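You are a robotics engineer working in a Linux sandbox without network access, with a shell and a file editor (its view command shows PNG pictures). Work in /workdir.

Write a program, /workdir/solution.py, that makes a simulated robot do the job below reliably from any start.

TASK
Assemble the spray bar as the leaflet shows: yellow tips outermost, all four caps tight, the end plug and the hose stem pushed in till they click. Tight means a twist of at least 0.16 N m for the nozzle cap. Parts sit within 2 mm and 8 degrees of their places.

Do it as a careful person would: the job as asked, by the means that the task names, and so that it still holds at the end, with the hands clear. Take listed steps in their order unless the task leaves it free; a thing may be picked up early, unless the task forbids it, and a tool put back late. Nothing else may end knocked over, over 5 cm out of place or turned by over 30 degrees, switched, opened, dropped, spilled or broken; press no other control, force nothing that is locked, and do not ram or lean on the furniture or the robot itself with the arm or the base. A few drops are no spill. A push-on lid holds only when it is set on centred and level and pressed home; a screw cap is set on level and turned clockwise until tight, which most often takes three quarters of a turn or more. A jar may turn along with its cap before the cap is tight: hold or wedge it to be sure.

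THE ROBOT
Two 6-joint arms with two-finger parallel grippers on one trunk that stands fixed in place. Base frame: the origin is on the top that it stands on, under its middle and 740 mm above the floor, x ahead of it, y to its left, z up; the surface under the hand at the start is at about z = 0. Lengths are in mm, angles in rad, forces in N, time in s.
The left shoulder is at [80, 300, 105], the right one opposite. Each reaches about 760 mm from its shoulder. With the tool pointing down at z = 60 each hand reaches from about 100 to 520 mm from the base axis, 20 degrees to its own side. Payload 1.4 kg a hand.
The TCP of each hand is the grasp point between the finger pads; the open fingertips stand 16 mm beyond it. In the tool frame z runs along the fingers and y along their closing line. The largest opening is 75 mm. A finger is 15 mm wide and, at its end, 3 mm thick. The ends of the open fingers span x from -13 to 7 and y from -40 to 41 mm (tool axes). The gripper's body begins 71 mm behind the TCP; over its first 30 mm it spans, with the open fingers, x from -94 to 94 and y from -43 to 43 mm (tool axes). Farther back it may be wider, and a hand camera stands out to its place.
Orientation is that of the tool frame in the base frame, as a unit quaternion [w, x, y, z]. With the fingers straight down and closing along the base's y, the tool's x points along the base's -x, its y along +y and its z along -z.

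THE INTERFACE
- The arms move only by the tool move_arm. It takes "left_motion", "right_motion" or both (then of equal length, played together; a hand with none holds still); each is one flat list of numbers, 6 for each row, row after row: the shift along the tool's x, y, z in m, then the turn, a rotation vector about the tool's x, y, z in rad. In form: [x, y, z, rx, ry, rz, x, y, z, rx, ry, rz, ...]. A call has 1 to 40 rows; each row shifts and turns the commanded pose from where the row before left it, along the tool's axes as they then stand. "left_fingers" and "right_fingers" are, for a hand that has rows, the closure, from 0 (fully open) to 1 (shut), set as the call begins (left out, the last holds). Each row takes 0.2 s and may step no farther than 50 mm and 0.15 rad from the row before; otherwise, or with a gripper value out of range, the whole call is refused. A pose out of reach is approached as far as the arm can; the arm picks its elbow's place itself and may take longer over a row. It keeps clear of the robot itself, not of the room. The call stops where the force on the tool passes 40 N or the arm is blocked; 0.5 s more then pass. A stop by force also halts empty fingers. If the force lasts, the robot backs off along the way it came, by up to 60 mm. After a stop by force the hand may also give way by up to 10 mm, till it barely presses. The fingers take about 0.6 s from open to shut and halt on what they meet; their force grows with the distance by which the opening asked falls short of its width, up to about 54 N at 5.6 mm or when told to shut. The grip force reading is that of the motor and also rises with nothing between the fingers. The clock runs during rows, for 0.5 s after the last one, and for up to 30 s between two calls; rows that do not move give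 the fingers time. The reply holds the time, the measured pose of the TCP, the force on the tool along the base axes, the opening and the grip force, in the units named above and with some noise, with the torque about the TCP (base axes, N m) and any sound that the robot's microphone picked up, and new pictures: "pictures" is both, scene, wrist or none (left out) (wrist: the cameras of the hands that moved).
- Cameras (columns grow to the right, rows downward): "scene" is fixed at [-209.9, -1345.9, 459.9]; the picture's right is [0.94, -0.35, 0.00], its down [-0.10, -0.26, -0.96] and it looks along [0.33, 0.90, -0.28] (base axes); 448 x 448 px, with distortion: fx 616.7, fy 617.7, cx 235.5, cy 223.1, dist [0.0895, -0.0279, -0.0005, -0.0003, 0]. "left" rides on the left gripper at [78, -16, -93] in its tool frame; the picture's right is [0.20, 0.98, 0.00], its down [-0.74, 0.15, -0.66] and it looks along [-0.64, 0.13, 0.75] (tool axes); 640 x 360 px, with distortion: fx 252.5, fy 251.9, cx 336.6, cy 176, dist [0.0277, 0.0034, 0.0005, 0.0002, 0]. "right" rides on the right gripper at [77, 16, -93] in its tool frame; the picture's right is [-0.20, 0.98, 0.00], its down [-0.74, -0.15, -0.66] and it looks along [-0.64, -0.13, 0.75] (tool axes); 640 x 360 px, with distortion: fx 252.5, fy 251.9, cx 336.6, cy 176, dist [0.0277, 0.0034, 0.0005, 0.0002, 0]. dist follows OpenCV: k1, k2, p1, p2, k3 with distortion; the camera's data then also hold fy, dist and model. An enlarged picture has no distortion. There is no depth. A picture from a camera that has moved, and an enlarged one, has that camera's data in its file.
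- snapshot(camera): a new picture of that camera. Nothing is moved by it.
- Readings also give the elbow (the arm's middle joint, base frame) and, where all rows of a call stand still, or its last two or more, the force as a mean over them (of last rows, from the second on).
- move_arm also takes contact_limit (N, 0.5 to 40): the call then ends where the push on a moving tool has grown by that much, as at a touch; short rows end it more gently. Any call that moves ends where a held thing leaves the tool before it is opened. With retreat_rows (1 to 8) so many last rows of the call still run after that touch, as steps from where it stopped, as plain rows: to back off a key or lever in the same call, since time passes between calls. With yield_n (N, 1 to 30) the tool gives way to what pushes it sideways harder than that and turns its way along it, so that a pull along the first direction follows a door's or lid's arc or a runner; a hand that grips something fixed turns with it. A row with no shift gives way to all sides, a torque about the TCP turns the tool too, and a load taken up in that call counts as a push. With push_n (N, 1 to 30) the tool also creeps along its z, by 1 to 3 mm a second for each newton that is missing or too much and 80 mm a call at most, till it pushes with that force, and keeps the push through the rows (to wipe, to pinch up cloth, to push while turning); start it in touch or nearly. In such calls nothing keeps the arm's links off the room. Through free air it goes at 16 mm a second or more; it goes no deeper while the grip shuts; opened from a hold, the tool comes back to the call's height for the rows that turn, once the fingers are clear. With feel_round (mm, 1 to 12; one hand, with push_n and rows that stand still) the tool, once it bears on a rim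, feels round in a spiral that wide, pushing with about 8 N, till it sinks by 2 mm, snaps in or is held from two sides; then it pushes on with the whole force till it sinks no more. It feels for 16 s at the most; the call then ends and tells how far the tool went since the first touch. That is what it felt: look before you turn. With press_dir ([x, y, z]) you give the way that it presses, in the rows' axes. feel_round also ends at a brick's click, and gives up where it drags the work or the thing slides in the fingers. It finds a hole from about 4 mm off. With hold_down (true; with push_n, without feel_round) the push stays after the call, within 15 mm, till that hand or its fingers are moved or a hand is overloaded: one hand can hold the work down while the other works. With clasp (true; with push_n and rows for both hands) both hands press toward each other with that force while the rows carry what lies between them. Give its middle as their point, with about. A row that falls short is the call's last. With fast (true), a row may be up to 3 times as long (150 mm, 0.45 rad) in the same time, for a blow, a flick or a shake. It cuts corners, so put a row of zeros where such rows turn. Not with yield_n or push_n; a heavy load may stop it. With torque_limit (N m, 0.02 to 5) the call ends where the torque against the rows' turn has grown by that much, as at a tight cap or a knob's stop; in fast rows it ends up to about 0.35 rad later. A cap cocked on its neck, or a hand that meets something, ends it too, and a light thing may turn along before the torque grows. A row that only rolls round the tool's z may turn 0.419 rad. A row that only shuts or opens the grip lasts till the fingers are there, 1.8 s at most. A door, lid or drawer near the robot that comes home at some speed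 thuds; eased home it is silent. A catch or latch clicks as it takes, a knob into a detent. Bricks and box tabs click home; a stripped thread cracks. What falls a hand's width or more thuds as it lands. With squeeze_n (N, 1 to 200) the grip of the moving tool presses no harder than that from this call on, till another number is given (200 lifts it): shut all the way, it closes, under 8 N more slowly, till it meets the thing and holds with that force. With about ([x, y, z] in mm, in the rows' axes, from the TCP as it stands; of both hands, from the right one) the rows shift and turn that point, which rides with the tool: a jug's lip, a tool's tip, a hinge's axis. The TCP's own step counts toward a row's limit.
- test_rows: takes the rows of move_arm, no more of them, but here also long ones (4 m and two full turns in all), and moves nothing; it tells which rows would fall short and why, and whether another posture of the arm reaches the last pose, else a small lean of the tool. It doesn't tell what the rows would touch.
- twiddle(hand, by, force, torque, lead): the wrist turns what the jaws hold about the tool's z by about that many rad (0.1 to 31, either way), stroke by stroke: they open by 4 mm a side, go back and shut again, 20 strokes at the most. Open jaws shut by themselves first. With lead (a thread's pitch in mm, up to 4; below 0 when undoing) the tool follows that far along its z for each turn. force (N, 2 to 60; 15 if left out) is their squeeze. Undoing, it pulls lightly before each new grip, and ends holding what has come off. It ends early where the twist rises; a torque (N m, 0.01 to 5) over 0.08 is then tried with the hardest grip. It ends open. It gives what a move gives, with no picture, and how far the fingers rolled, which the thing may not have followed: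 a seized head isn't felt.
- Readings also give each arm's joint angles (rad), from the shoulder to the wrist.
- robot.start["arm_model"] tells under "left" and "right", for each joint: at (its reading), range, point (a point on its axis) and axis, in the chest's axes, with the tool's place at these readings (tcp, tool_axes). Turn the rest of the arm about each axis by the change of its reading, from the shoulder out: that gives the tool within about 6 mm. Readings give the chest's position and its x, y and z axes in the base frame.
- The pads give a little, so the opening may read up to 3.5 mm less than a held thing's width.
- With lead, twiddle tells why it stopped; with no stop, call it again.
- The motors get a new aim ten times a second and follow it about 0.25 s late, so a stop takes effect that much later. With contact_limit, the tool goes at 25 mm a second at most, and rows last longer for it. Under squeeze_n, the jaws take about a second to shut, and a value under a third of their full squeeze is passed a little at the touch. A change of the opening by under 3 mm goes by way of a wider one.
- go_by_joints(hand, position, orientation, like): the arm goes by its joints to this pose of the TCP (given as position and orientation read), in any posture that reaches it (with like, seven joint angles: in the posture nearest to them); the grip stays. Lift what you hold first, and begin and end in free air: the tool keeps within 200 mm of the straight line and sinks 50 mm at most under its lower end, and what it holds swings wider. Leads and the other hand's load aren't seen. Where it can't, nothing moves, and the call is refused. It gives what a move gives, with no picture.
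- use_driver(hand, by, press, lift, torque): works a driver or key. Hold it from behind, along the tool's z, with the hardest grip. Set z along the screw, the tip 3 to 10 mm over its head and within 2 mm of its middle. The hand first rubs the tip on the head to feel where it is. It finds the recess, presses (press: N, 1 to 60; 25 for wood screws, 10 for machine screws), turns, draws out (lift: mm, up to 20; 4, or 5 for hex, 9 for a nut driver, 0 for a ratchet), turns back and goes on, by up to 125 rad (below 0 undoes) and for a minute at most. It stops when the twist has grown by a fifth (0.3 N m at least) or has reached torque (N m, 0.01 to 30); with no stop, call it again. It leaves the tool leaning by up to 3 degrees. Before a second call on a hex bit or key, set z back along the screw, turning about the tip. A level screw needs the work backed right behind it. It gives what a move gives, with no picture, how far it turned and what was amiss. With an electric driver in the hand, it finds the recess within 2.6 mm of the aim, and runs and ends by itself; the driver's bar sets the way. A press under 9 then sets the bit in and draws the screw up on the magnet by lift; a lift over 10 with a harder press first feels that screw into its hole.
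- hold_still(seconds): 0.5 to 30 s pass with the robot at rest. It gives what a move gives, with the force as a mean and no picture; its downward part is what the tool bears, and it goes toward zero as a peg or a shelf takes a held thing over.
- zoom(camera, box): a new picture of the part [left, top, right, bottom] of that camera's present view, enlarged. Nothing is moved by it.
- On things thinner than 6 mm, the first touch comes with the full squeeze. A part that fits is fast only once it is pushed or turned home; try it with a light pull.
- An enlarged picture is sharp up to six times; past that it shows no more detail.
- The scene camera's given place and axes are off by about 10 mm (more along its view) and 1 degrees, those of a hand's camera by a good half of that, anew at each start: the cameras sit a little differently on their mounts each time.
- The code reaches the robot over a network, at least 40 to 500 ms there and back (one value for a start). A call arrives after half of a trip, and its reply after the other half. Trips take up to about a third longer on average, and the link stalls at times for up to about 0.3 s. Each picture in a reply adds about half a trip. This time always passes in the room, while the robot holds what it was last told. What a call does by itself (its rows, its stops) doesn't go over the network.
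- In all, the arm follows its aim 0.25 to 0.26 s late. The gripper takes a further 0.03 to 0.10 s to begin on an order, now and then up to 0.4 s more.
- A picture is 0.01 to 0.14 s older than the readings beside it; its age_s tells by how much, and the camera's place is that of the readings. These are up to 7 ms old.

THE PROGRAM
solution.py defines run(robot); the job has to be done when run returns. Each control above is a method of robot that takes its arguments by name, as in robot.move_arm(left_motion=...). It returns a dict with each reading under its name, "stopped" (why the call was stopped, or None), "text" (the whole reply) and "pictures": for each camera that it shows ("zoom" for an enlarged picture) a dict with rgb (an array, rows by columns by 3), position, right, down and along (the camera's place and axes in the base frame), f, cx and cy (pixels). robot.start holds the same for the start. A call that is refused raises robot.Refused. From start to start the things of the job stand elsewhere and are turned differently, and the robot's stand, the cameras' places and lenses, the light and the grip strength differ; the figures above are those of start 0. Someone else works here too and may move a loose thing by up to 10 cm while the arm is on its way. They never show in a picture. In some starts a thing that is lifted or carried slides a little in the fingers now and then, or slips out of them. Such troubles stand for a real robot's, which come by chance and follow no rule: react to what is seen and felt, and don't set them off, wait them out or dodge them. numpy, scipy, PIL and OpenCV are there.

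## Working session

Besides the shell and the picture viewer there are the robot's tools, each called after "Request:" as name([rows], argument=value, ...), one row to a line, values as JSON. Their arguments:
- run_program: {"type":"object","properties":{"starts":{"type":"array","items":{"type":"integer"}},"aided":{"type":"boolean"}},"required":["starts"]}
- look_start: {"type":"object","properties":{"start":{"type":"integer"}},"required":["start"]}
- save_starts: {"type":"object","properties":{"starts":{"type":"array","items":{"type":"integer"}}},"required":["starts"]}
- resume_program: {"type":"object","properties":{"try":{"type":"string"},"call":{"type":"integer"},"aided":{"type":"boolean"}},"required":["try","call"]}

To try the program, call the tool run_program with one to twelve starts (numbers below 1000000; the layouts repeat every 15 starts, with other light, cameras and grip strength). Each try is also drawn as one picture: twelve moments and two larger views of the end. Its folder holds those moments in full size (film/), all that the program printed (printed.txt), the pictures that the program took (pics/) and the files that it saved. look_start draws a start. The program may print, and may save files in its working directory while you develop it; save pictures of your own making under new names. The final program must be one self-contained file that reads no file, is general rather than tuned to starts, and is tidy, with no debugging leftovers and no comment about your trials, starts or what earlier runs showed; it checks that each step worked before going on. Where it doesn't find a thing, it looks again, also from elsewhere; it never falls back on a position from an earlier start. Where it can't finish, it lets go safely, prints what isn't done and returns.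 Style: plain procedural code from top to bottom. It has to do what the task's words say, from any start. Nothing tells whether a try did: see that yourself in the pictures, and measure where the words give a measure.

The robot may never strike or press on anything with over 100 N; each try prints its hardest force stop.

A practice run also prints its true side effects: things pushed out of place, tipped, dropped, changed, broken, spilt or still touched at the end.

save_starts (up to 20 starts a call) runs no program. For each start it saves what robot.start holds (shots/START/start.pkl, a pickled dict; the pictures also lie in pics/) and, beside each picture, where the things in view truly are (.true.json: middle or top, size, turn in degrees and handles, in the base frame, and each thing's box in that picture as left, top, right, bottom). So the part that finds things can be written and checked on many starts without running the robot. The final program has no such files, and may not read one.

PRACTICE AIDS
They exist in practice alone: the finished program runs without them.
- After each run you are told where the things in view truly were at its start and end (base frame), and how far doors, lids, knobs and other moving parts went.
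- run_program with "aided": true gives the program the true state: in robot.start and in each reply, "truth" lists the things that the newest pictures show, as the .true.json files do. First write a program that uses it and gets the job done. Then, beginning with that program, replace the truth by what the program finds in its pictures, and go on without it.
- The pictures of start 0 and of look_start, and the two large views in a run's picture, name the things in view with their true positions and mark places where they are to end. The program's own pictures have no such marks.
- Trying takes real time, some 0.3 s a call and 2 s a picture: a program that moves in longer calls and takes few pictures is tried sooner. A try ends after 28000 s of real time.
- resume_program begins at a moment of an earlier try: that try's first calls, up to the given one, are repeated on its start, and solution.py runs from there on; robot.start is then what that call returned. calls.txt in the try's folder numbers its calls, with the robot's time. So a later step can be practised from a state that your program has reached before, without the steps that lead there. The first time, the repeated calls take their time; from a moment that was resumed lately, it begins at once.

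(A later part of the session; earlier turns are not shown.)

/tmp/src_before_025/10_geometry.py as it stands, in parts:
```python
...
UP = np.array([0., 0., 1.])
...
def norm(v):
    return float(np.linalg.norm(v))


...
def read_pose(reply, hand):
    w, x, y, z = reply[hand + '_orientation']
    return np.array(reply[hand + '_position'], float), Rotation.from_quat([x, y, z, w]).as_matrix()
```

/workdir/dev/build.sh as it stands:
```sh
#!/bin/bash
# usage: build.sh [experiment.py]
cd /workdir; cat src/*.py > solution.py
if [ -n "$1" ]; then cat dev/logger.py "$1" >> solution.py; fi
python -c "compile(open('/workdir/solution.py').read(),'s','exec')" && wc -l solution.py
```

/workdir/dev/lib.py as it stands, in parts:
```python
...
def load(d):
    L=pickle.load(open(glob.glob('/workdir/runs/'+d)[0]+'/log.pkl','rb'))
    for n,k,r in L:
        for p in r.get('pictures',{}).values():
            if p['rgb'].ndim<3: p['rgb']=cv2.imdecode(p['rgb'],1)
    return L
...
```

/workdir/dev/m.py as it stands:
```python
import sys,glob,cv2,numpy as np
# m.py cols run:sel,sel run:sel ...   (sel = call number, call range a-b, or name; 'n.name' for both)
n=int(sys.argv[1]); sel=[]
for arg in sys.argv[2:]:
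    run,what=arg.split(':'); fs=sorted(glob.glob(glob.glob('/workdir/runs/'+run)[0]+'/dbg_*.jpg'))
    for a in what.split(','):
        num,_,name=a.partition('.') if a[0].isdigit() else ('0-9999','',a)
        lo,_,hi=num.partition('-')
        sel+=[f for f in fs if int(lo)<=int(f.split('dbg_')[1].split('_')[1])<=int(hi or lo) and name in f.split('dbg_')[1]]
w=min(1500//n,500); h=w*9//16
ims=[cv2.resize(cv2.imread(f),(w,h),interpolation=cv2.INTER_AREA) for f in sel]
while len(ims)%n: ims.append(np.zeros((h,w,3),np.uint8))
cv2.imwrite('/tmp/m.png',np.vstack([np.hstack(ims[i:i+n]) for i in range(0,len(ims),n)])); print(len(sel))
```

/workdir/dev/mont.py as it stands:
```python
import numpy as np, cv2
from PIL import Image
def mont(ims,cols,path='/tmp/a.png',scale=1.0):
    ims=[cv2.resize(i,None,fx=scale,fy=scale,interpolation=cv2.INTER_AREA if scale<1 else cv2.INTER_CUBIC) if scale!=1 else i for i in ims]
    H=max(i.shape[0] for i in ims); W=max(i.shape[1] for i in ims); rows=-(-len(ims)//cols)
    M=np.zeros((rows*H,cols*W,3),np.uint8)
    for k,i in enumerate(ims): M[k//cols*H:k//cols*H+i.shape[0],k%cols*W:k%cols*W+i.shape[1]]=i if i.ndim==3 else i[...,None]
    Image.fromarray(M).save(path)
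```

```bash
cd /workdir; awk '$1>=780 && $1<=800' runs/025_start54/notes.txt | cut -c1-210;  awk '$1>=846 && $1<=870' runs/025_start54/notes.txt | cut -c1-170; grep -E "PLAN|REFUSED|LOST" runs/025_start54/notes.txt | awk '$1>=60 && $1<=560' | cut -c1-170; sed -n '90,370p' runs/025_start54/calls.txt | awk '{print $4}' | sort | uniq -c
```

```text
781   held [-0.  0. -0.] [-0.   0.1 -0.1] 0.99 58
781   goal [341.7 -24.5  73.8] 0.92 77 1
781   aside [0.7 0.9 0. ] gap 3.7 askew 0.1
783   held [-0.1  0.   0.1] [-0.1 -0.  -0. ] 0.99 58
783   goal [341.5 -24.7  73.3] 0.92 85 1
783   aside [ 0.2 -0.8  0. ] gap 9.1 askew 0.3
785   held [ 0.   0.  -0.1] [0.  0.  0.1] 0.98 57
785   goal [341.8 -24.5  73.3] 0.91 74 1
785   aside [-0.2  1.3  0. ] gap 2.0 askew 0.1
786   set in 1.3 [0.8, -2.1, 1.2]
787   set in -0.8 [0.2, -1.4, 0.1]
788   stroke 87 False [-0.11, -0.14, 0.06] [-2.2, 1.5, -1.6] 29.5 None
791    >> ['left hand out of reach, approached as far as the arm can: row 8 (row 8: joint 4 at its end (1 is at the shoulder); short by 10.0 m']
795    >> ['right hand out of reach, approached as far as the arm can: row 6 (row 6: the arm would meet the other arm; short by 3.0 mm and 0.0']
796    >> ['right hand out of reach, approached as far as the arm can: row 1 (row 1: the arm would meet the other arm; short by 18.0 mm and 0.']
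797   regrip True [342.  -22.4  71. ] [ -2.9  -1.7 -17.4] 0
798    >> ['right hand out of reach, approached as far as the arm can: row 3 (row 3: the arm would meet the other arm; short by 4.0 mm and 0.0']
799   regrip True [341.9 -22.5  70.8] [ -3.1  -2.  -17. ] 0
800    >> ['right hand out of reach, approached as far as the arm can: row 4 (row 4: the arm would meet the other arm; short by 3.0 mm and 0.0']
847    >> ['right hand out of reach, approached as far as the arm can: row 10 (row 10: the arm would meet the other arm; short by 1.0 mm and 0']
848   regrip True [341.6 -22.5  69.9] [-2.1 -2.   0.6] -2
849    >> ['right hand out of reach, approached as far as the arm can: row 1 (row 1: the arm would meet the other arm; short by 1.0 mm and 0.0']
850   regrip True [341.6 -22.5  69.9] [-1.9 -2.3  0.5] -2
851    >> ['right hand out of reach, approached as far as the arm can: row 1 (row 1: the arm would meet the other arm; short by 0.0 mm and 0.0']
852   regrip True [341.7 -22.5  69.8] [-1.8 -2.3  0.5] -2
853   gripped 28.2 57.7 [ 2.4 -0.  10.1]
854   stroke 58 False [-0.61, 0.62, 0.06] [3.5, 1.8, 3.8] 28.2 None
857   regrip True [341.4 -23.   69.4] [-1.  -1.1  0.3] 0
858   gripped 29.0 56.7 [ 0.7  0.  10.4]
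859   stroke 18 False [-0.33, 0.23, 0.05] [3.4, 2.0, 3.6] 29.0 None
861    >> ['right hand out of reach, approached as far as the arm can: row 10 (row 10: the arm would meet the other arm; short by 1.0 mm and 0']
862   regrip True [341.6 -22.5  69.5] [ 2.1  0.9 -0.1] 1
863   gripped 28.3 57.4 [-0.6  0.  11. ]
864   stroke 58 False [-0.23, 0.04, 0.08] [0.4, 0.6, 1.4] 28.3 None
866    >> ['right hand out of reach, approached as far as the arm can: row 10 (row 10: the arm would meet the other arm; short by 1.0 mm and 0']
868   cap done False 435 True [-0.1  1.6 -4.2] [('ay tip', [340, -21, 89], 0), ('filter', [340, -21, 69], 0), ('le cap', [340, -21, 82], 0)]
66 PLAN green [277.7  47.5   0. ] [0. 0. 1.] (3.3, 'right', 2.88, 0.15, 1, array([ 339.7, -101.2,   54. ])) 5.1
71 LOST None
105 PLAN green [ 116.9 -113.1    0. ] [0. 0. 1.] (3.5, 'right', 0.0, 0.15, 1, array([ 339.7, -101.2,   54. ])) 9.2
124 PLAN green [228.2 -39.3  12.1] [1. 0. 0.] False 0.0
366 PLAN green [247.6 -64.    5.2] [-0.1  1.   0.2] (11.0, 'left', 3.14, -1.51, None, array([122.6, 127.2,   5.1])) 153.7
446 PLAN green [122.3 126.7   7.4] [0.5 0.9 0.2] (6.5, 'right', 3.14, 1.56, None, array([ 290. , -285.2,    5.1])) 34.9
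507 PLAN green [125.  129.1   6.6] [0.5 0.8 0.2] (6.6, 'right', 0.0, 1.56, None, array([ 290. , -285.2,    5.1])) 30.3
524 PLAN green [ 288.9 -284.4    4.5] [-0.  -1.   0.2] (6.6, 'right', 0.0, 0.83, 0, array([ 339.1, -179.2,   54. ])) 1.3
544 PLAN yellow [ 377.3 -336.1    0. ] [0. 0. 1.] (1.8, 'right', 4.71, 0.15, 0, array([ 339.1, -179.2,   78. ])) 1.0
     19 move_arm
    254 test_rows
      8 zoom
```

```bash
cd /workdir; awk '$1>=125' runs/025_start49/notes.txt | cut -c1-200 | grep -vE "pick miss|^1[5-9][0-9] (yellow|red|black|orange|blue)"; python dev/m.py 4 025_start49:134,258-277
```

```text
131 PLAN green [  78.5 -151.6    0. ] [0. 0. 1.] (3.7, 'right', 0.52, 0.15, 1, array([337. , -97.3,  54. ])) 7.4
134  examined None []
134 MISS
134 LOST None
155 green 1 [(array([ 149., -167.,   12.]), 9)]
155 PLAN green [ 134.2 -167.3   12.4] [1. 0. 0.] False 0.0
159  examined (array([ 175.2, -171.3,    5. ]), array([-1. ,  0.2,  0.2]), 1.0) [('filter', [162, -170, 7], 81)]
182 PLAN green [ 175.2 -171.3    5. ] [-1.   0.2  0.2] (8.7, 'left', 0.0, 0.82, 1, array([337. , -97.3,  54. ])) 9.7
185 REFUSED [ 139.9 -164.7   59.4] [-1.7  0.8  1.4  1.   1.   1.7]
226 PLAN green [ 175.2 -171.3    5. ] [-1.   0.2  0.2] (8.5, 'right', 3.14, -1.25, None, array([ 297.4, -247.2,    5.1])) 31.4
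229  examined (array([ 175.4, -171.8,    5.3]), array([-1. ,  0.2,  0.2]), 1.0) [('filter', [162, -170, 7], 81)]
233   at grip [-0.5 -1.  -1. ]
234   gripped 16.4 27.4 [-2.5  0.  11.3]
238   held [-0.8  0.3  0.5] [0.  0.6 0.2] 1.0 31
242 laid down [ 298.  -247.4    5. ] [-0.5 -0.9  0.2]
242 PLAN green [ 298.  -247.4    5. ] [-0.5 -0.9  0.2] (8.0, 'right', 3.14, 0.83, 1, array([337. , -97.3,  54. ])) 1.5
245  examined (array([ 297.4, -249.1,    4. ]), array([-0.5, -0.9,  0.2]), 0.99) [('filter', [293, -264, 7], 81)]
245 PLAN green [ 297.4 -249.1    4. ] [-0.5 -0.9  0.2] (9.4, 'right', 0.0, 0.82, 1, array([337. , -97.3,  54. ])) 1.2
248  examined (array([ 297.5, -249.3,    4.1]), array([-0.5, -0.9,  0.2]), 0.93) [('filter', [293, -264, 7], 81)]
258   at grip [-0.3  0.7 -0.2]
259   gripped 16.8 27.0 [ 4.   0.  14.2]
263   held [ 2.6  0.3 -1.5] [-0.3 -0.6  1.5] 0.93 54
263   goal [337.2 -95.7  53.6] 0.89 43 26
263   aside [-4.4 -3.9  0. ] gap 18.5 askew 0.8
265   held [0.3 0.  0.4] [ -0.1  -1.  -10.4] 0.73 42
265   goal [336.8 -95.6  53.7] 0.8 33 1
265   aside [0.2 0.2 0. ] gap 5.0 askew 1.0
266   set in 9.1 [1.5, 0.7, 1.6]
267   set in -0.7 [-0.1, 0.3, 3.6]
270 MISS
277   seated False [0. 0. 0.] [('filter', [352, -89, 69], 0)]
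277 NOT SEATED
277 LOST None
298 green 1 []
298 yellow 2 [(array([ 303., -325.,   11.]), 14), (array([400., -27.,  11.]), 10)]
298 red 2 [(array([ 375., -438.,   10.]), 11), (array([444., -23.,  11.]), 10)]
298 black 4 [(array([251., 244.,  11.]), 10.0), (array([ 381., -294.,   11.]), 10.0), (array([101., -64.,  11.]), 10.0), (array([ 249., -430.,   11.]), 9.9), (array([ 319., -166.,   11.]), 3.5)]
298 orange 1 [(array([377., 262.,   9.]), 14)]
298 blue 1 [(array([ 432., -327.,    9.]), 9)]
8
```

View /tmp/m.png

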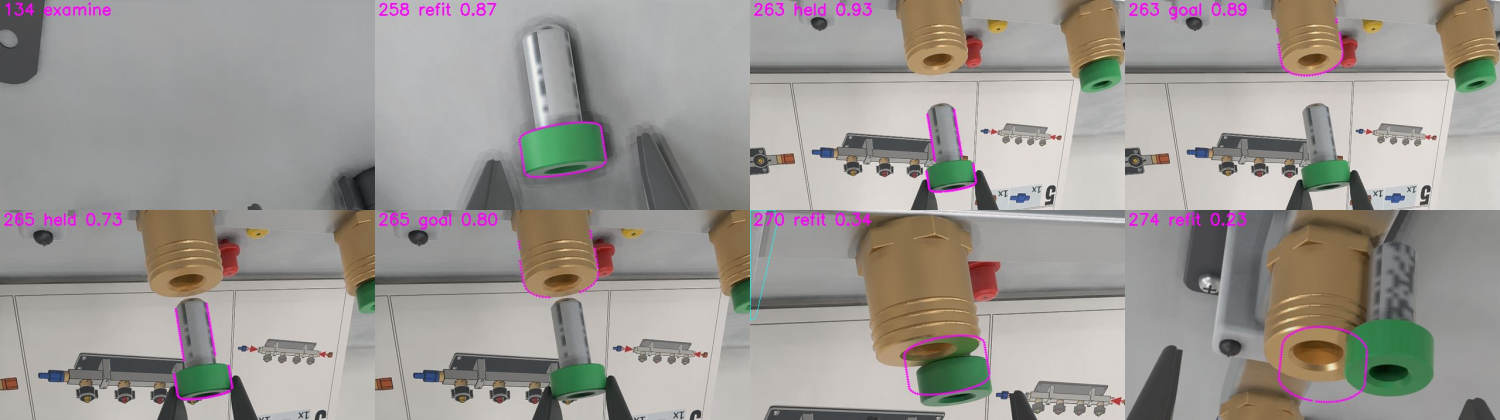

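```bash
cd /workdir; free -m; cat /sys/fs/cgroup/memory.max /sys/fs/cgroup/memory.events /sys/fs/cgroup/memory.peak 2>/dev/null; dmesg 2>/dev/null | tail -5; ls runs/025_start49/pics | tail -30 | head -40; ls runs/025_start49/pics | grep -E "^26[35]"; df -h /workdir | tail -1; du -sh runs
```

```text
               total        used        free      shared  buff/cache   available
Mem:            3987         451        3150          13         673        3535
Swap:              0           0           0
356_right.json
356_right.png
357_left.json
357_left.png
357_right.json
357_right.png
358_left.json
358_left.png
358_right.json
358_right.png
359_left.json
359_left.png
359_right.json
359_right.png
360_left.json
360_left.png
360_right.json
360_right.png
361_left.json
361_left.png
361_right.json
361_right.png
362_left.json
362_left.png
362_right.json
362_right.png
364_left.json
364_left.png
364_right.json
364_right.png
/dev/vda        252G  9.1G   73G  12% /
7.5G	runs
```

```bash
cd /workdir; ls runs/025_start49/pics | awk -F. '{print $2,$3}' | sort | uniq -c; ls runs/025_start49/pics | grep zoom | tail -24 | tr '\n' ' '; sed -n '255,278p' runs/025_start49/calls.txt | tr '\n' ';'; f=$(ls runs/025_start49/pics/*zoom*.json | tail -4 | head -1); cat $f | head -c 900
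```

```text
    184 json 
    184 png 
277_zoom.json 277_zoom.png 284_zoom.json 284_zoom.png 288_zoom.json 288_zoom.png 290_zoom.json 290_zoom.png 292_zoom.json 292_zoom.png 294_zoom.json 294_zoom.png 296_zoom.json 296_zoom.png 298_zoom.json 298_zoom.png 304_zoom.json 304_zoom.png 306_zoom.json 306_zoom.png 311_zoom.json 311_zoom.png 316_zoom.json 316_zoom.png 255 460.9 s move_arm;256 461.1 s zoom;257 464.1 s move_arm;258 464.4 s zoom;259 466.7 s move_arm;260 469.6 s move_arm;261 470.2 s test_rows;262 478.1 s move_arm;263 478.3 s zoom;264 482.2 s move_arm;265 482.4 s zoom;266 486.4 s move_arm;267 488.7 s move_arm;268 490.0 s move_arm;269 492.3 s move_arm;270 492.5 s zoom;271 497.9 s move_arm;272 498.3 s test_rows;273 505.2 s move_arm;274 505.4 s zoom;275 513.2 s move_arm;276 513.5 s test_rows;277 518.8 s move_arm;278 523.2 s move_arm;{"position": [221.2, -150.2, 139.5], "right": [-0.3681, 0.9184, 0.1446], "down": [0.0836, -0.1223, 0.9889], "along": [0.926, 0.3762, -0.0318], "f": 637.7, "cx": 354.9, "cy": 381.0, "age_s": 0.026}
```

```bash
cd /workdir; cat > /tmp/e.py <<'E'
def run(robot):
    def tell(tag,r):
        s=robot.zoom(camera='right',box=[200,60,440,300]); m=robot.hold_still(seconds=0.5)
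        print(tag,[(t['centre'],t['tilt']) for t in s['truth'] if 'filter' in t['name'] and norm(np.array(t['centre'][:2])-[340,-99])<40],m['right_position'],m['right_force'],m['right_joint angles'])
        return m
    m=tell('start',None)
    for k in range(3):
        R=read_pose(m,'right')[1]
        robot.move_arm(right_motion=(list(-0.0024*UP@R)+[0,0,0])*4+[0.]*18); m=tell(k,None)
E
dev/build.sh /tmp/e.py
```

```text
2152 solution.py
```

Request:
resume_program(try="025_start49", call=265, aided=true)

```text
start 49: the program ran to its end; ended at 489 s after 11 calls; force stops 0; side effects: sb filter3 is still touched; picture: runs/026_start49/film.png
truly, at the start (base frame, mm): tip filter middle [31.0, 142.0, 15.0], turned 98.0 degrees; spray tip middle [305.0, -327.0, 11.0], turned -24.0 degrees; tip filter middle [182.0, 211.0, 15.0], turned -135.0 degrees; spray tip middle [377.0, -441.0, 11.0], turned -117.0 degrees; tip filter middle [457.0, -209.0, 15.0], turned 18.0 degrees; spray tip middle [449.0, -25.0, 11.0], turned -124.0 degrees; tip filter middle [81.0, -152.0, 15.0], turned 41.0 degrees; spray tip middle [404.0, -28.0, 11.0], turned -78.0 degrees; nozzle cap middle [253.0, 241.0, 11.0], turned 157.0 degrees; nozzle cap middle [103.0, -65.0, 11.0], turned -102.0 degrees; nozzle cap middle [247.0, -432.0, 11.0], turned -81.0 degrees; nozzle cap middle [383.0, -297.0, 11.0], turned -55.0 degrees; end plug middle [382.0, 258.0, 10.0], turned -97.0 degrees; hose stem middle [434.0, -331.0, 10.0], turned 142.0 degrees; spray bar leaflet middle [595.0, -92.0, 133.0], turned -87.0 degrees
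truly, at the end (base frame, mm): tip filter middle [340.0, -21.0, 69.0], turned 67.0 degrees; tip filter middle [340.0, 57.0, 69.0], turned -179.0 degrees; spray tip middle [377.0, -441.0, 11.0], turned -117.0 degrees; tip filter middle [340.0, -177.0, 69.0], turned -27.0 degrees; spray tip middle [449.0, -25.0, 11.0], turned -124.0 degrees; tip filter middle [353.0, -89.0, 81.0], turned -91.0 degrees; spray tip middle [404.0, -28.0, 11.0], turned -78.0 degrees; nozzle cap middle [253.0, 241.0, 11.0], turned 157.0 degrees; nozzle cap middle [103.0, -65.0, 11.0], turned -102.0 degrees; end plug middle [382.0, 258.0, 10.0], turned -97.0 degrees; hose stem middle [434.0, -331.0, 10.0], turned 142.0 degrees; spray bar leaflet middle [595.0, -92.0, 133.0], turned -87.0 degrees
start [([342.0, -98.0, 96.0], 1)] [339.2, -99.5, 122.0] [-0.5, -0.5, -1.2] [0.66, -0.267, 0.0, 2.243, 0.353, 1.67, 0.096]
0 [([344.0, -96.0, 91.0], 1)] [341.4, -97.4, 117.0] [0.2, -0.9, 1.1] [0.661, -0.26, 0.0, 2.264, 0.311, 1.674, 0.098]
1 [([350.0, -91.0, 91.0], 3)] [346.6, -94.6, 116.4] [-0.2, -0.6, 3.4] [0.658, -0.258, 0.0, 2.288, 0.25, 1.672, 0.096]
2 [([353.0, -89.0, 81.0], 3)] [348.6, -92.5, 105.8] [2.0, 0.9, 0.1] [0.66, -0.243, 0.0, 2.327, 0.185, 1.674, 0.096]
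```

```bash
cd /workdir; cat > /tmp/t3.py <<'E'
exec(open('/workdir/dev/lib.py').read())
L=pickle.load(open('/workdir/runs/025_start54/log.pkl','rb'))
for i in range(788,797):
    n,k,r=L[i]; print(i,n,{a:(len(b)//6 if isinstance(b,list) else b) for a,b in k.items()},r.get('stopped'))
    if n=='move_arm': print('    L',r['left_position'],r['left_joint angles'],'R',r['right_position'],r['right_joint angles'])
    if n=='test_rows' or i==791: print('    ',[l for l in r['text'].split('\n') if not l.startswith(('left_','right_','chest','time'))])
import os,re
D=[]
for d in sorted(glob.glob('/workdir/runs/02[345]_*')):
    if not os.path.exists(d+'/log.pkl'): continue
    L=pickle.load(open(d+'/log.pkl','rb')); seq=[]; col=None
    for l in list(open(d+'/notes.txt'))+['0 x']:
        if 'PLAN' in l: col=l.split()[2]; plan=l
        if 'set in' in l: seq.append((int(l.split()[0]),float(l.split()[3])))
        elif seq and '>>' not in l:
            h='left' if 'left_motion' in L[seq[0][0]][1] else 'right'
            j=max(j for j in range(seq[0][0]) if L[j][0]=='move_arm'); p0=np.array(L[j][2][h+'_position'])
            D.append((d[-11:],seq[0][0],col,[(left,round(norm((L[i][2][h+'_position']-p0)[:2]),1)) for i,left in seq])); seq=[]
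ok=[x for x in D if x[3][-1][0]<=3]; print(len(D),len(ok))
for c in ('green','yellow','red','black'): print(c,np.percentile([x[3][-1][1] for x in ok if x[2]==c],[50,90,99,100]))
for x in D:
    if x[3][-1][0]>3 or max(y[1] for y in x[3])>4: print(x)
E
python /tmp/t3.py
```

```text
788 move_arm {'pictures': 'none', 'left_motion': 16, 'torque_limit': 0.4} None
    L [344.9, -18.9, 94.1] [0.757, 0.628, 0.0, 1.114, 1.408, 1.103, -1.593] R [248.8, -535.7, 197.0] [-0.901, 0.154, 0.0, 1.354, 1.449, 1.56, -0.002]
789 move_arm {'left_motion': 3, 'left_fingers': 0.22666666666666668} None
    L [344.9, -18.5, 93.2] [0.757, 0.628, 0.0, 1.117, 1.405, 1.103, -1.593] R [248.8, -535.7, 197.0] [-0.901, 0.154, 0.0, 1.354, 1.449, 1.56, -0.002]
790 move_arm {'pictures': 'none', 'left_motion': 10} None
    L [343.2, -18.5, 122.8] [0.759, 0.644, 0.0, 0.974, 1.534, 1.103, -1.592] R [248.8, -535.7, 197.0] [-0.901, 0.154, 0.0, 1.354, 1.449, 1.559, -0.003]
791 move_arm {'pictures': 'none', 'left_motion': 33} None
    L [416.5, 116.5, 145.0] [0.426, 0.553, 0.0, 1.019, 1.529, 1.206, -1.265] R [248.8, -535.7, 197.0] [-0.901, 0.154, 0.0, 1.354, 1.449, 1.559, -0.003]
     ['left hand out of reach, approached as far as the arm can: row 8 (row 8: joint 4 at its end (1 is at the shoulder); short by 10.0 mm and 0.035 rad)', "left joints allow a turn about the tool's z of: [0.698, 0.0]"]
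792 test_rows {'right_motion': 24} None
     ['every row is in reach']
793 move_arm {'pictures': 'none', 'right_motion': 26, 'right_fingers': 0.22666666666666668} None
    L [416.1, 117.1, 145.1] [0.424, 0.552, 0.0, 1.019, 1.532, 1.208, -1.267] R [338.6, -24.2, 128.8] [0.768, 0.496, 0.0, 1.173, 1.306, 1.541, 0.005]
794 zoom {'camera': 'right', 'box': 0} None
795 move_arm {'pictures': 'none', 'right_motion': 11} None
    L [416.0, 117.6, 145.0] [0.424, 0.552, 0.0, 1.019, 1.532, 1.21, -1.267] R [340.9, -19.1, 115.3] [0.771, 0.49, 0.0, 1.234, 1.229, 1.541, 0.009]
796 move_arm {'pictures': 'none', 'right_motion': 4} None
    L [416.0, 117.6, 145.0] [0.424, 0.552, 0.0, 1.019, 1.532, 1.21, -1.267] R [340.9, -19.1, 115.3] [0.771, 0.49, 0.0, 1.234, 1.229, 1.541, 0.01]
344 335
green [ 0.8   1.8  15.22 27.8 ]
yellow [0.6 1.3 1.6 1.6]
red [0.5  0.9  1.34 1.4 ]
black [0.8 1.6 2.  2.7]
('023_start21', 585, 'black', [(3.5, 0.8), (3.2, 0.7)])
('023_start32', 66, 'green', [(5.1, 5.1), (-0.5, 5.3)])
('023_start38', 271, 'green', [(11.6, 4.6), (7.7, 4.2), (4.4, 3.2), (-2.6, 2.1)])
('024_start38', 272, 'green', [(20.3, 8.8)])
('024_start45', 143, 'yellow', [(4.1, 1.6)])
('024_start68', 186, 'green', [(12.9, 7.1), (10.3, 7.2), (9.0, 7.4), (7.8, 7.8)])
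('024_start68', 200, 'green', [(11.3, 5.4), (7.1, 5.8), (3.1, 6.5), (-2.1, 7.2)])
('024_start75', 155, 'yellow', [(4.3, 2.4)])
('024_start83', 375, 'yellow', [(4.3, 1.8)])
('024_start83', 378, 'yellow', [(3.4, 0.8)])
('024_start83', 387, 'yellow', [(4.5, 1.3)])
('025_start41', 121, 'green', [(19.4, 3.4), (15.8, 13.1), (9.4, 19.7), (5.6, 22.1)])
('025_start50', 138, 'green', [(19.5, 8.8), (13.6, 19.4), (6.3, 25.2), (0.2, 27.8)])
('025_start50', 234, 'green', [(19.3, 4.8), (9.1, 12.7), (5.6, 15.7), (3.0, 17.9)])
```

```bash
cd /workdir; N=45 python dev/d.py 025_start50 | grep -v "out of reach"; for s in 40 41 42 43 44 46 47 48 52; do python dev/d.py 025_start$s | grep -vE "out of reach|examined|PLAN" | cut -c1-120; done
```

```text
===== 025_start50
48 PLAN green [142.6 16.4 0.] [0. 0. 1.] (3.6,'right',2.09,0.15,2,[342.1,-117.7,54.]) 6.3
52 examined None []
52 MISS
52 LOST None
96 PLAN green [191.6 71. 5.6] [-0.6 -0.8 0.2] (7.0,'left',0.0,1.56,None,[282.6,87.2,5.1]) 31.8
99 examined ([188.8,71. ,5.6],[-0.6,-0.8,0.2],0.81) [('filter',[180,60,7],81)]
110 held [-7.3 -0.4 13.5] [3.4 -30.5 3.5] 0.75 17
114 laid down [283.7 86.8 2.1] [0.5 0.9 0.2]
117 PLAN green [275.1 75.5 4.6] [0.5 0.9 0.2] (7.9,'left',0.0,0.84,2,[342.1,-117.7,54.]) 1.6
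120 examined ([275.3,75.3,4.5],[0.5,0.9,0.2],1.0) [('filter',[283,86,7],81)]
138 set in 19.5 [-0.1,0.9,5.3]
139 set in 13.6 [-0.2,-0.2,6.3]
140 set in 6.3 [-0.5,-1.1,5.7]
144 MISS
151 seated False [0. 0. 0.] []
151 NOT SEATED
151 LOST None
198 PLAN green [441.6 -183.6 2.8] [1. -0.1 0.2] (8.0,'right',0.26,1.56,None,[282.6,7.2,5.1]) 7.9
201 examined ([441.6,-183.4,2.9],[1. ,-0.1,0.2],0.81) [('filter',[452,-190,7],81)]
212 held [-0.8 -0.4 1.] [-0.1 -0.1 -2.] 0.59 14
216 laid down [282.7 8. 4.] [0.5 0.9 0.2]
216 PLAN green [282.7 8. 4.] [0.5 0.9 0.2] (7.4,'left',0.0,0.83,1,[342.7,-195.7,54.]) 1.1
220 examined ([282.9,3. ,3.7],[0.5,0.8,0.2],1.0) [('filter',[289,13,7],81)]
234 set in 19.3 [-1.1,1.6,5.6]
235 set in 9.1 [-0.9,0.3,6.9]
236 set in 5.6 [-0.8,1.1,6.6]
241 held [2.5 1.1 -12.3] [2.7 43. 6.5] 0.7 36
243 held [-1.6 -1.4 -13.8] [4.4 21.8 -0.3] 0.66 18
247 MISS
255 laid down [275. 19.5 5.5] [1. -0. 0.2]
268 PLAN green [275. 19.5 5.5] [1. -0. 0.2] (8.7,'left',0.0,1.76,None,[282.6,87.2,5.1]) 30.9
271 examined ([274.2,22.1,5.8],[1. ,0. ,0.2],0.81) [('filter',[284,20,7],81)]
286 laid down [282.9 86.8 4.5] [0.5 0.9 0.2]
286 PLAN green [282.9 86.8 4.5] [0.5 0.9 0.2] (8.1,'left',0.0,0.83,1,[342.7,-195.7,54.]) 1.1
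289 examined ([280.8,84.5,3.9],[0.5,0.9,0.2],1.0) [('filter',[288,95,7],81)]
300 held [4.2 -1.4 -0.6] [-2.7 -1.2 -1.7] 0.82 48
306 MISS
314 laid down [131.1 -144.9 4.1] [-0. 0. 1.]
485 PLAN black [234.1 250.8 -0.8] [0. 0. 1.] (2.9,'left',0.0,0.3,3,[341.5,-39.7,73.5]) 2.2
488 examined ([233.3,252.2,-1.2],[0,0,1.],0.89) [('le cap',[234,248,11],0)]
704 PLAN orange [465.5 108.1 9.8] [0. 1. 0.] (3.0,'left',3.14,-1.41,'orange',[341.2,-3.3,40.]) 1.0
707 examined ([463. ,106.9,9.9],[0,1,0.],1.0) [('d plug',[464,121,10],90)]
722 press 14 [338.8 15.4 54.1] [-3.3,14.7,-1.1]
723 held [2.3 -0.9 -3.9] [0.3 1.6 -3.5] 0.77 43
... 4 more
===== 025_start40

===== 025_start41
47 MISS
47 LOST None
105 laid down [201.6 -6.9 4.7] [0.5 -0.9 0.2]
121 set in 19.4 [0.2,0.3,4.1]
122 set in 15.8 [-0.2,-0.4,4.5]
123 set in 9.4 [0.6,0.8,5.5]
124 set in 5.6 [0.6,1.1,5.4]
128 held [-20.7 -1.2 8.7] [2. -51.1 -2.3] 0.81 32
129 held [-4.2 -0. -0.9] [-1. -4.6 4.8] 0.66 25
133 MISS
141 laid down [290.1 140.6 -1.] [-0. -0. 1.]
173 laid down [262.3 -12.8 4.4] [-0.9 -0.5 0.2]
===== 025_start42
481 press 14 [345.2 -42. 54.] [-2.7,-15.6,-1.9]
495 press 14 [341.6 -50.5 60.9] [-0.3,-12.3,-1.5]
511 press 14 [345. -43.7 56.7] [-7.1,-17.9,-2.3]
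516 MISS
524 laid down [342.9 -122.7 11.5] [-0.5 0.9 0.]
===== 025_start43
44 MISS
44 LOST None
121 laid down [122.1 48. 4.4] [0.5 0.9 0.2]
139 set in 4.1 [0.5,-0.1,2.1]
500 press 14 [337.9 18.4 55.4] [-2.0,14.0,0.6]
501 held [1.9 -0.2 2.7] [0.1 -10.3 -4.] 0.73 41
506 held [1.8 -0.3 -3.2] [0.1 0.4 -0.9] 0.73 36
508 held [-3.2 0.6 3.5] [-0.5 2.8 0.1] 0.96 49
538 press 14 [342.7 -338. 53.4] [0.5,-15.4,-2.2]
553 press 14 [341.4 -342.2 59.9] [-1.1,-12.2,1.0]
===== 025_start44

===== 025_start46
===== 025_start47

===== 025_start48
481 press 14 [330.5 117.3 55.4] [-1.7,14.8,0.2]
482 held [-0. -0.2 2.4] [-1.7 -4.3 0.6] 0.88 44
499 press 14 [330.6 112.5 53.2] [-0.4,12.9,-2.5]
504 held [-0.1 -0.4 6.5] [-3.4 -9.3 1.2] 0.88 43
521 press 14 [330.3 112.7 52.7] [-0.9,11.1,1.9]
530 MISS
538 laid down [392.9 149.2 9.7] [0.5 0.9 0.1]
===== 025_start52
```

```bash
cd /workdir; grep -E "PLAN (orange|blue)|aside|press|port gap|snap|pop|gripped|seated" runs/025_start42/notes.txt | awk '$1>=455' | cut -c1-150; python dev/m.py 4 025_start42:475-512.goal
```

```text
455   seated True [-0.4 -0.6  0.2] [('d plug', [340, 310, 40], 90)]
455 PLAN blue [296.5 -69.   10. ] [1. 0. 0.] False 0.0
459 PLAN blue [311.9 -44.9  10.3] [ 0.4 -0.9 -0. ] (3.7, 'right', 3.4, -1.42, 'blue', array([348.2, -20.5,  40. ])) 1.0
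469   gripped 19.4 29.1 [-0.1  0.  11.2]
473   aside [ 3.8 -0.   3.4] gap 16.9 askew 1.4
475   aside [-0.9  0.  -1. ] gap 4.4 askew 0.3
477   aside [ 0.1 -0.   0.6] gap 4.8 askew 0.2
479   press 7 [345.7 -42.6  50.6] [-1.3, -5.1, -1.5]
480   press 10 [345.4 -41.6  51.8] [-6.3, -15.2, -3.5]
481   press 14 [345.2 -42.   54. ] [-2.7, -15.6, -1.9]
482   port gap [-0.9 -2.  -0.2] 1.0
483   press 1 [345.5 -42.   53.7] [0.0, -9.3, -1.1]
487   aside [ 0.1 -0.  -5.7] gap 10.9 askew 1.5
489   aside [ 4.1 -0.   1.3] gap 6.6 askew 1.1
491   aside [-0.8  0.   0.2] gap 5.1 askew 0.8
493   press 7 [342.6 -53.5  56.5] [-2.6, -5.7, 0.0]
494   press 10 [341.8 -52.   57.9] [-0.4, -9.1, -1.8]
495   press 14 [341.6 -50.5  60.9] [-0.3, -12.3, -1.5]
496   port gap [-0. -1.  0.] 0.0
497   press 1 [341.3 -50.6  61.7] [0.6, -10.9, 0.9]
501   aside [ 0.4 -0.  -1.8] gap -12.4 askew 1.1
503   aside [ 1.7 -0.   1.1] gap 1.8 askew 1.4
505   aside [ 1.3 -0.   0.4] gap 3.9 askew 0.6
507   aside [-0.4  0.  -0. ] gap 4.9 askew 0.4
509   press 7 [345.6 -42.3  51.9] [-2.1, -7.1, -1.2]
510   press 10 [345.1 -42.5  53.5] [-2.1, -10.0, -2.3]
511   press 14 [345.  -43.7  56.7] [-7.1, -17.9, -2.3]
512   port gap [-0. -1.  0.] 0.0
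513   press 1 [344.9 -44.1  57.1] [-1.7, -12.4, -1.3]
524 PLAN blue [ 342.9 -122.7   11.5] [-0.5  0.9  0. ] (4.9, 'right', 3.67, -1.42, 'blue', array([348.2, -20.5,  40. ])) 1.6
527 PLAN blue [ 346.5 -119.4   10.2] [-0.5  0.9 -0. ] (5.0, 'right', 3.14, -1.24, 'blue', array([348.2, -20.5,  40. ])) 1.4
537   gripped 22.0 28.9 [ 0.6 -0.   9. ]
541   aside [ 0.9 -0.   1.6] gap 19.5 askew 0.7
543   aside [ 1.  -0.   0.7] gap 5.1 askew 0.4
545   aside [-0.1  0.  -0.5] gap 5.0 askew 0.2
547    >> ['heard: snap']
547   press 7 [345.7 -41.6  49.7] [4.1, -2.0, 1.2]
548   press 1 [345.8 -41.3  49.6] [0.9, -4.2, -0.1]
551   seated True [ 0.5  2.9 -0.4] [('e stem', [340, -39, 40], 90)]
12
```

View /tmp/m.png

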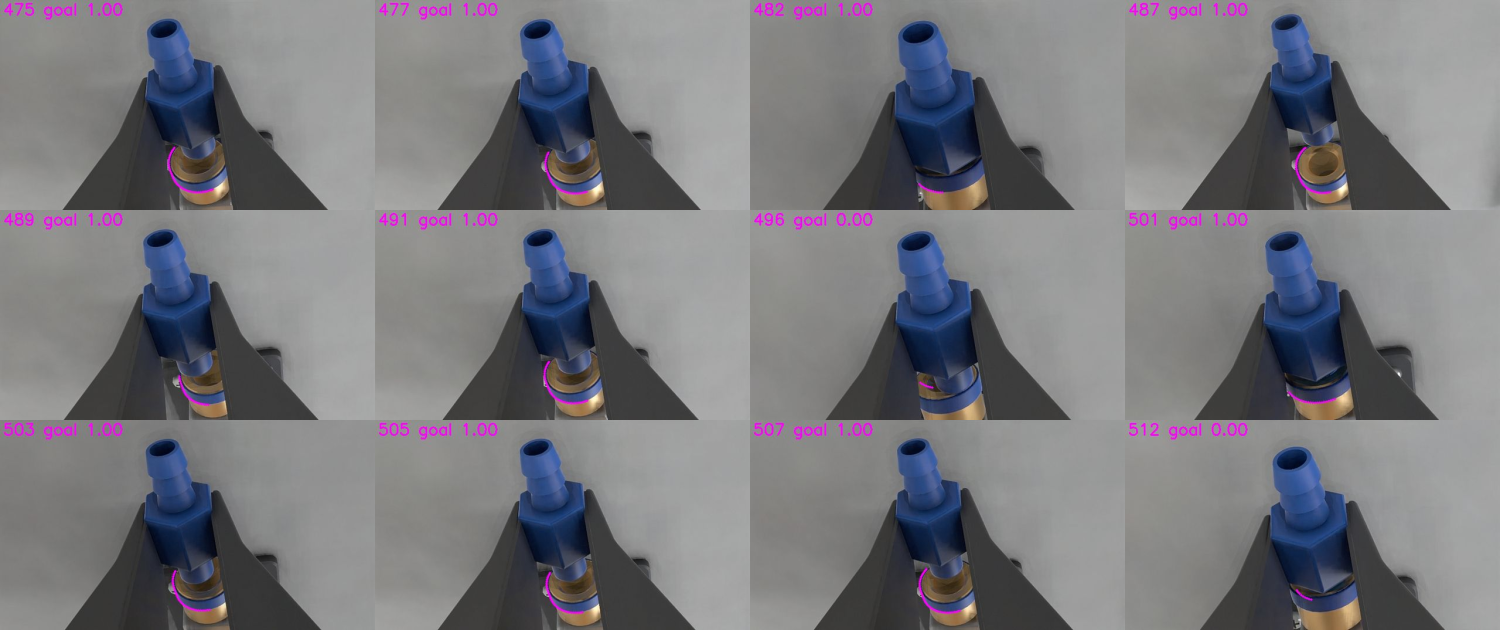

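```bash
cd /workdir; for x in 43:490 48:470 50:712; do s=${x%:*}; echo == $s; grep -E "PLAN (orange|blue)|press|port gap|snap|pop|gripped|seated|aside" runs/025_start$s/notes.txt | awk -v a=${x#*:} '$1>=a' | awk '/aside/{l=$0;next} {if(l&&/press/)print l; l=""; print}' | cut -c1-110; done; python dev/m.py 4 025_start43:501.goal,539.goal,554.goal 025_start48:482.goal,500.goal,522.goal 025_start50:723.goal
```

```text
== 43
496   aside [-0.5 -0.  -0. ] gap 5.5 askew 0.2
498   press 7 [338.5  16.5  50.4] [-0.8, 7.3, -0.9]
499   press 10 [338.2  17.5  52.2] [-2.8, 12.2, -1.8]
500   press 14 [337.9  18.4  55.4] [-2.0, 14.0, 0.6]
501   port gap [-0.  1.  0.] 0.0
502   press 1 [337.8  18.8  55.7] [-2.4, 12.1, 1.4]
512    >> ['heard: snap']
512   press 7 [339.3  16.5  49.9] [0.2, 5.4, -2.8]
513   press 1 [339.2  16.   49.8] [0.6, 4.3, 0.5]
516   seated True [-0.7 -0.3  0.5] [('d plug', [340, 10, 40], 90)]
516 PLAN blue [ 389.1 -410.5    9.8] [1. 0. 0.] False 0.0
520 PLAN blue [ 421.  -386.1    7.9] [-0.1 -1.   0. ] (2.6, 'right', 3.14, -1.42, 'blue', array([ 342.8, -311.
528   gripped 22.0 29.5 [-0.6 -0.  10.7]
534   aside [-0.4 -0.   0.2] gap 5.0 askew 0.3
536   press 7 [ 342.8 -344.    52.8] [1.5, -4.8, -2.2]
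537   press 10 [ 343.  -338.7   52.2] [2.0, -7.5, -2.1]
538   press 14 [ 342.7 -338.    53.4] [0.5, -15.4, -2.2]
539   port gap [ 0. -1.  0.] 0.0
540   press 1 [ 343.2 -337.3   51.9] [1.6, -4.3, -1.1]
549   aside [-0.4 -0.   0.8] gap 6.3 askew 0.4
551   press 7 [ 342.1 -345.    55.7] [0.9, -6.2, -0.2]
552   press 10 [ 342.1 -343.7   57.5] [0.4, -9.6, -0.3]
553   press 14 [ 341.4 -342.2   59.9] [-1.1, -12.2, 1.0]
554   port gap [ 0. -1.  0.] 0.0
555   press 1 [ 342.4 -343.9   59.3] [0.6, -5.2, 1.2]
567    >> ['heard: snap']
567   press 7 [ 343.9 -332.8   50.1] [0.8, -5.3, -1.4]
568   press 1 [ 343.9 -333.3   50. ] [1.0, -1.4, -1.5]
571   seated True [ 0.2  3.4 -1.6] [('e stem', [340, -339, 40], 90)]
== 48
471   gripped 19.0 26.5 [ 1.3 -0.  10.2]
477   aside [ 0.2 -0.   0.3] gap 4.6 askew 0.5
479   press 7 [330.8 115.7  51.4] [-0.7, 6.3, -1.1]
480   press 10 [330.6 115.9  52.6] [-0.4, 9.7, -0.8]
481   press 14 [330.5 117.3  55.4] [-1.7, 14.8, 0.2]
482   port gap [0.  1.7 0. ] 0.69
483   press 1 [330.8 117.8  55.4] [2.2, 6.5, 1.5]
495   aside [ 1.3 -0.   0. ] gap 4.7 askew 0.2
497   press 7 [331.1 115.5  51.2] [-1.4, 4.6, -0.4]
498   press 10 [330.9 113.7  51.8] [-1.0, 8.6, -0.7]
499   press 14 [330.6 112.5  53.2] [-0.4, 12.9, -2.5]
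500   port gap [ 0.5  3.  -0. ] 1.0
501   press 19 [330.6 112.5  54.5] [0.3, 19.6, -0.3]
502   port gap [0.7 3.6 0. ] 1.0
503   press 25 [330.4 113.3  58.9] [0.9, 22.4, -1.0]
504   port gap [0. 1. 0.] 0.0
505   press 1 [330.4 113.9  58.1] [2.8, 9.2, 1.8]
517   aside [ 0.9 -0.   0.2] gap 5.3 askew 0.4
519   press 7 [330.7 124.4  50.7] [-1.2, 5.8, 4.4]
520   press 10 [330.2 121.   52.2] [-1.3, 7.1, 4.2]
521   press 14 [330.3 112.7  52.7] [-0.9, 11.1, 1.9]
522   port gap [-0.1  2.8 -0.1] 1.0
523   press 19 [330.2 110.6  53.7] [-1.9, 17.6, -2.7]
524   port gap [ 0.3  3.2 -0.1] 1.0
525   press 25 [330.4 108.5  54.9] [1.9, 24.6, -0.9]
526   port gap [ 0.1  3.6 -0.2] 1.0
527   press 1 [330.4 110.4  53.9] [2.9, 11.1, 5.2]
538 PLAN orange [392.9 149.2   9.7] [0.5 0.9 0.1] (2.8, 'left', 5.76, 1.0, 'orange', array([332.6,  91. ,  40.
541 PLAN orange [397.6 149.8  10.7] [ 0.5  0.9 -0. ] (3.1, 'left', 0.0, 0.99, 'orange', array([332.6,  91. ,  
551   gripped 21.9 27.6 [ 0.6  0.  10.7]
561    >> ['heard: snap']
561   press 7 [330.7 119.9  48.4] [-1.6, 8.2, 1.9]
562   press 1 [330.8 120.4  48.8] [0.3, 3.0, 0.6]
565   seated True [0.2 0.4 0.1] [('d plug', [340, 110, 40], 90)]
565 PLAN blue [ 287.7 -270.5   10.6] [1. 0. 0.] False 0.0
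569 PLAN blue [ 300.1 -248.8   10.4] [ 0.6 -0.8  0. ] (3.0, 'right', 0.0, 0.99, 'blue', array([ 331.6, -215.8,
577   gripped 21.7 27.4 [ 0.3  0.  10.4]
585    >> ['heard: snap']
585   press 7 [ 330.3 -243.7   48.8] [-0.2, -7.0, 1.4]
586   press 1 [ 330.1 -244.    48.7] [-0.6, -3.8, 0.4]
589   seated True [ 0.1 -1.1 -0.1] [('e stem', [340, -239, 40], 90)]
== 50
712   gripped 22.0 26.4 [ 0.6 -0.   9.2]
718   aside [0.4 0.  0.4] gap 5.6 askew 0.9
720   press 7 [340.2  17.   51.4] [-1.4, 5.9, 0.2]
721   press 10 [339.4  15.5  52.9] [4.2, 3.6, 0.0]
722   press 14 [338.8  15.4  54.1] [-3.3, 14.7, -1.1]
723   port gap [-0.9  0.8 -0.2] 1.0
724   press 1 [338.9  15.8  54.3] [3.5, 6.0, 2.9]
725    >> ['heard: snap']
727    >> ['heard: pop']
732   aside [0.4 0.  0.1] gap 5.9 askew 0.4
734   press 7 [339.7  19.3  54.1] [-2.0, 7.2, -1.8]
735   press 10 [338.8  18.5  56. ] [4.2, 4.7, -0.8]
736   press 14 [337.9  19.4  59. ] [-4.2, 14.7, -2.4]
737   port gap [-0.  1.  0.] 0.0
738   press 1 [337.7  19.4  59.2] [-7.2, 19.4, -4.0]
748    >> ['heard: snap']
748   press 7 [340.3  16.4  53.1] [-2.3, 7.3, -0.1]
749   press 1 [340.2  16.3  53.8] [1.6, 4.7, 1.5]
752   seated True [-0.3 -0.9 -0.4] [('d plug', [340, 10, 40], 90)]
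752 PLAN blue [ 268.8 -471.7   11.1] [1. 0. 0.] False 0.0
756 PLAN blue [ 306.3 -451.    10.4] [-0.4 -0.9  0. ] (2.4, 'right', 3.14, -1.41, 'blue', array([ 343.7, -310.
766   gripped 21.9 27.6 [-0.3 -0.   9.2]
774    >> ['heard: snap']
774   press 7 [ 343.8 -333.    49.5] [1.9, -3.1, -3.6]
775   press 1 [ 343.7 -333.1   49.4] [1.8, -2.4, -2.0]
778   seated True [ 0.3  2.8 -1.2] [('e stem', [340, -339, 40], 90)]
7
```

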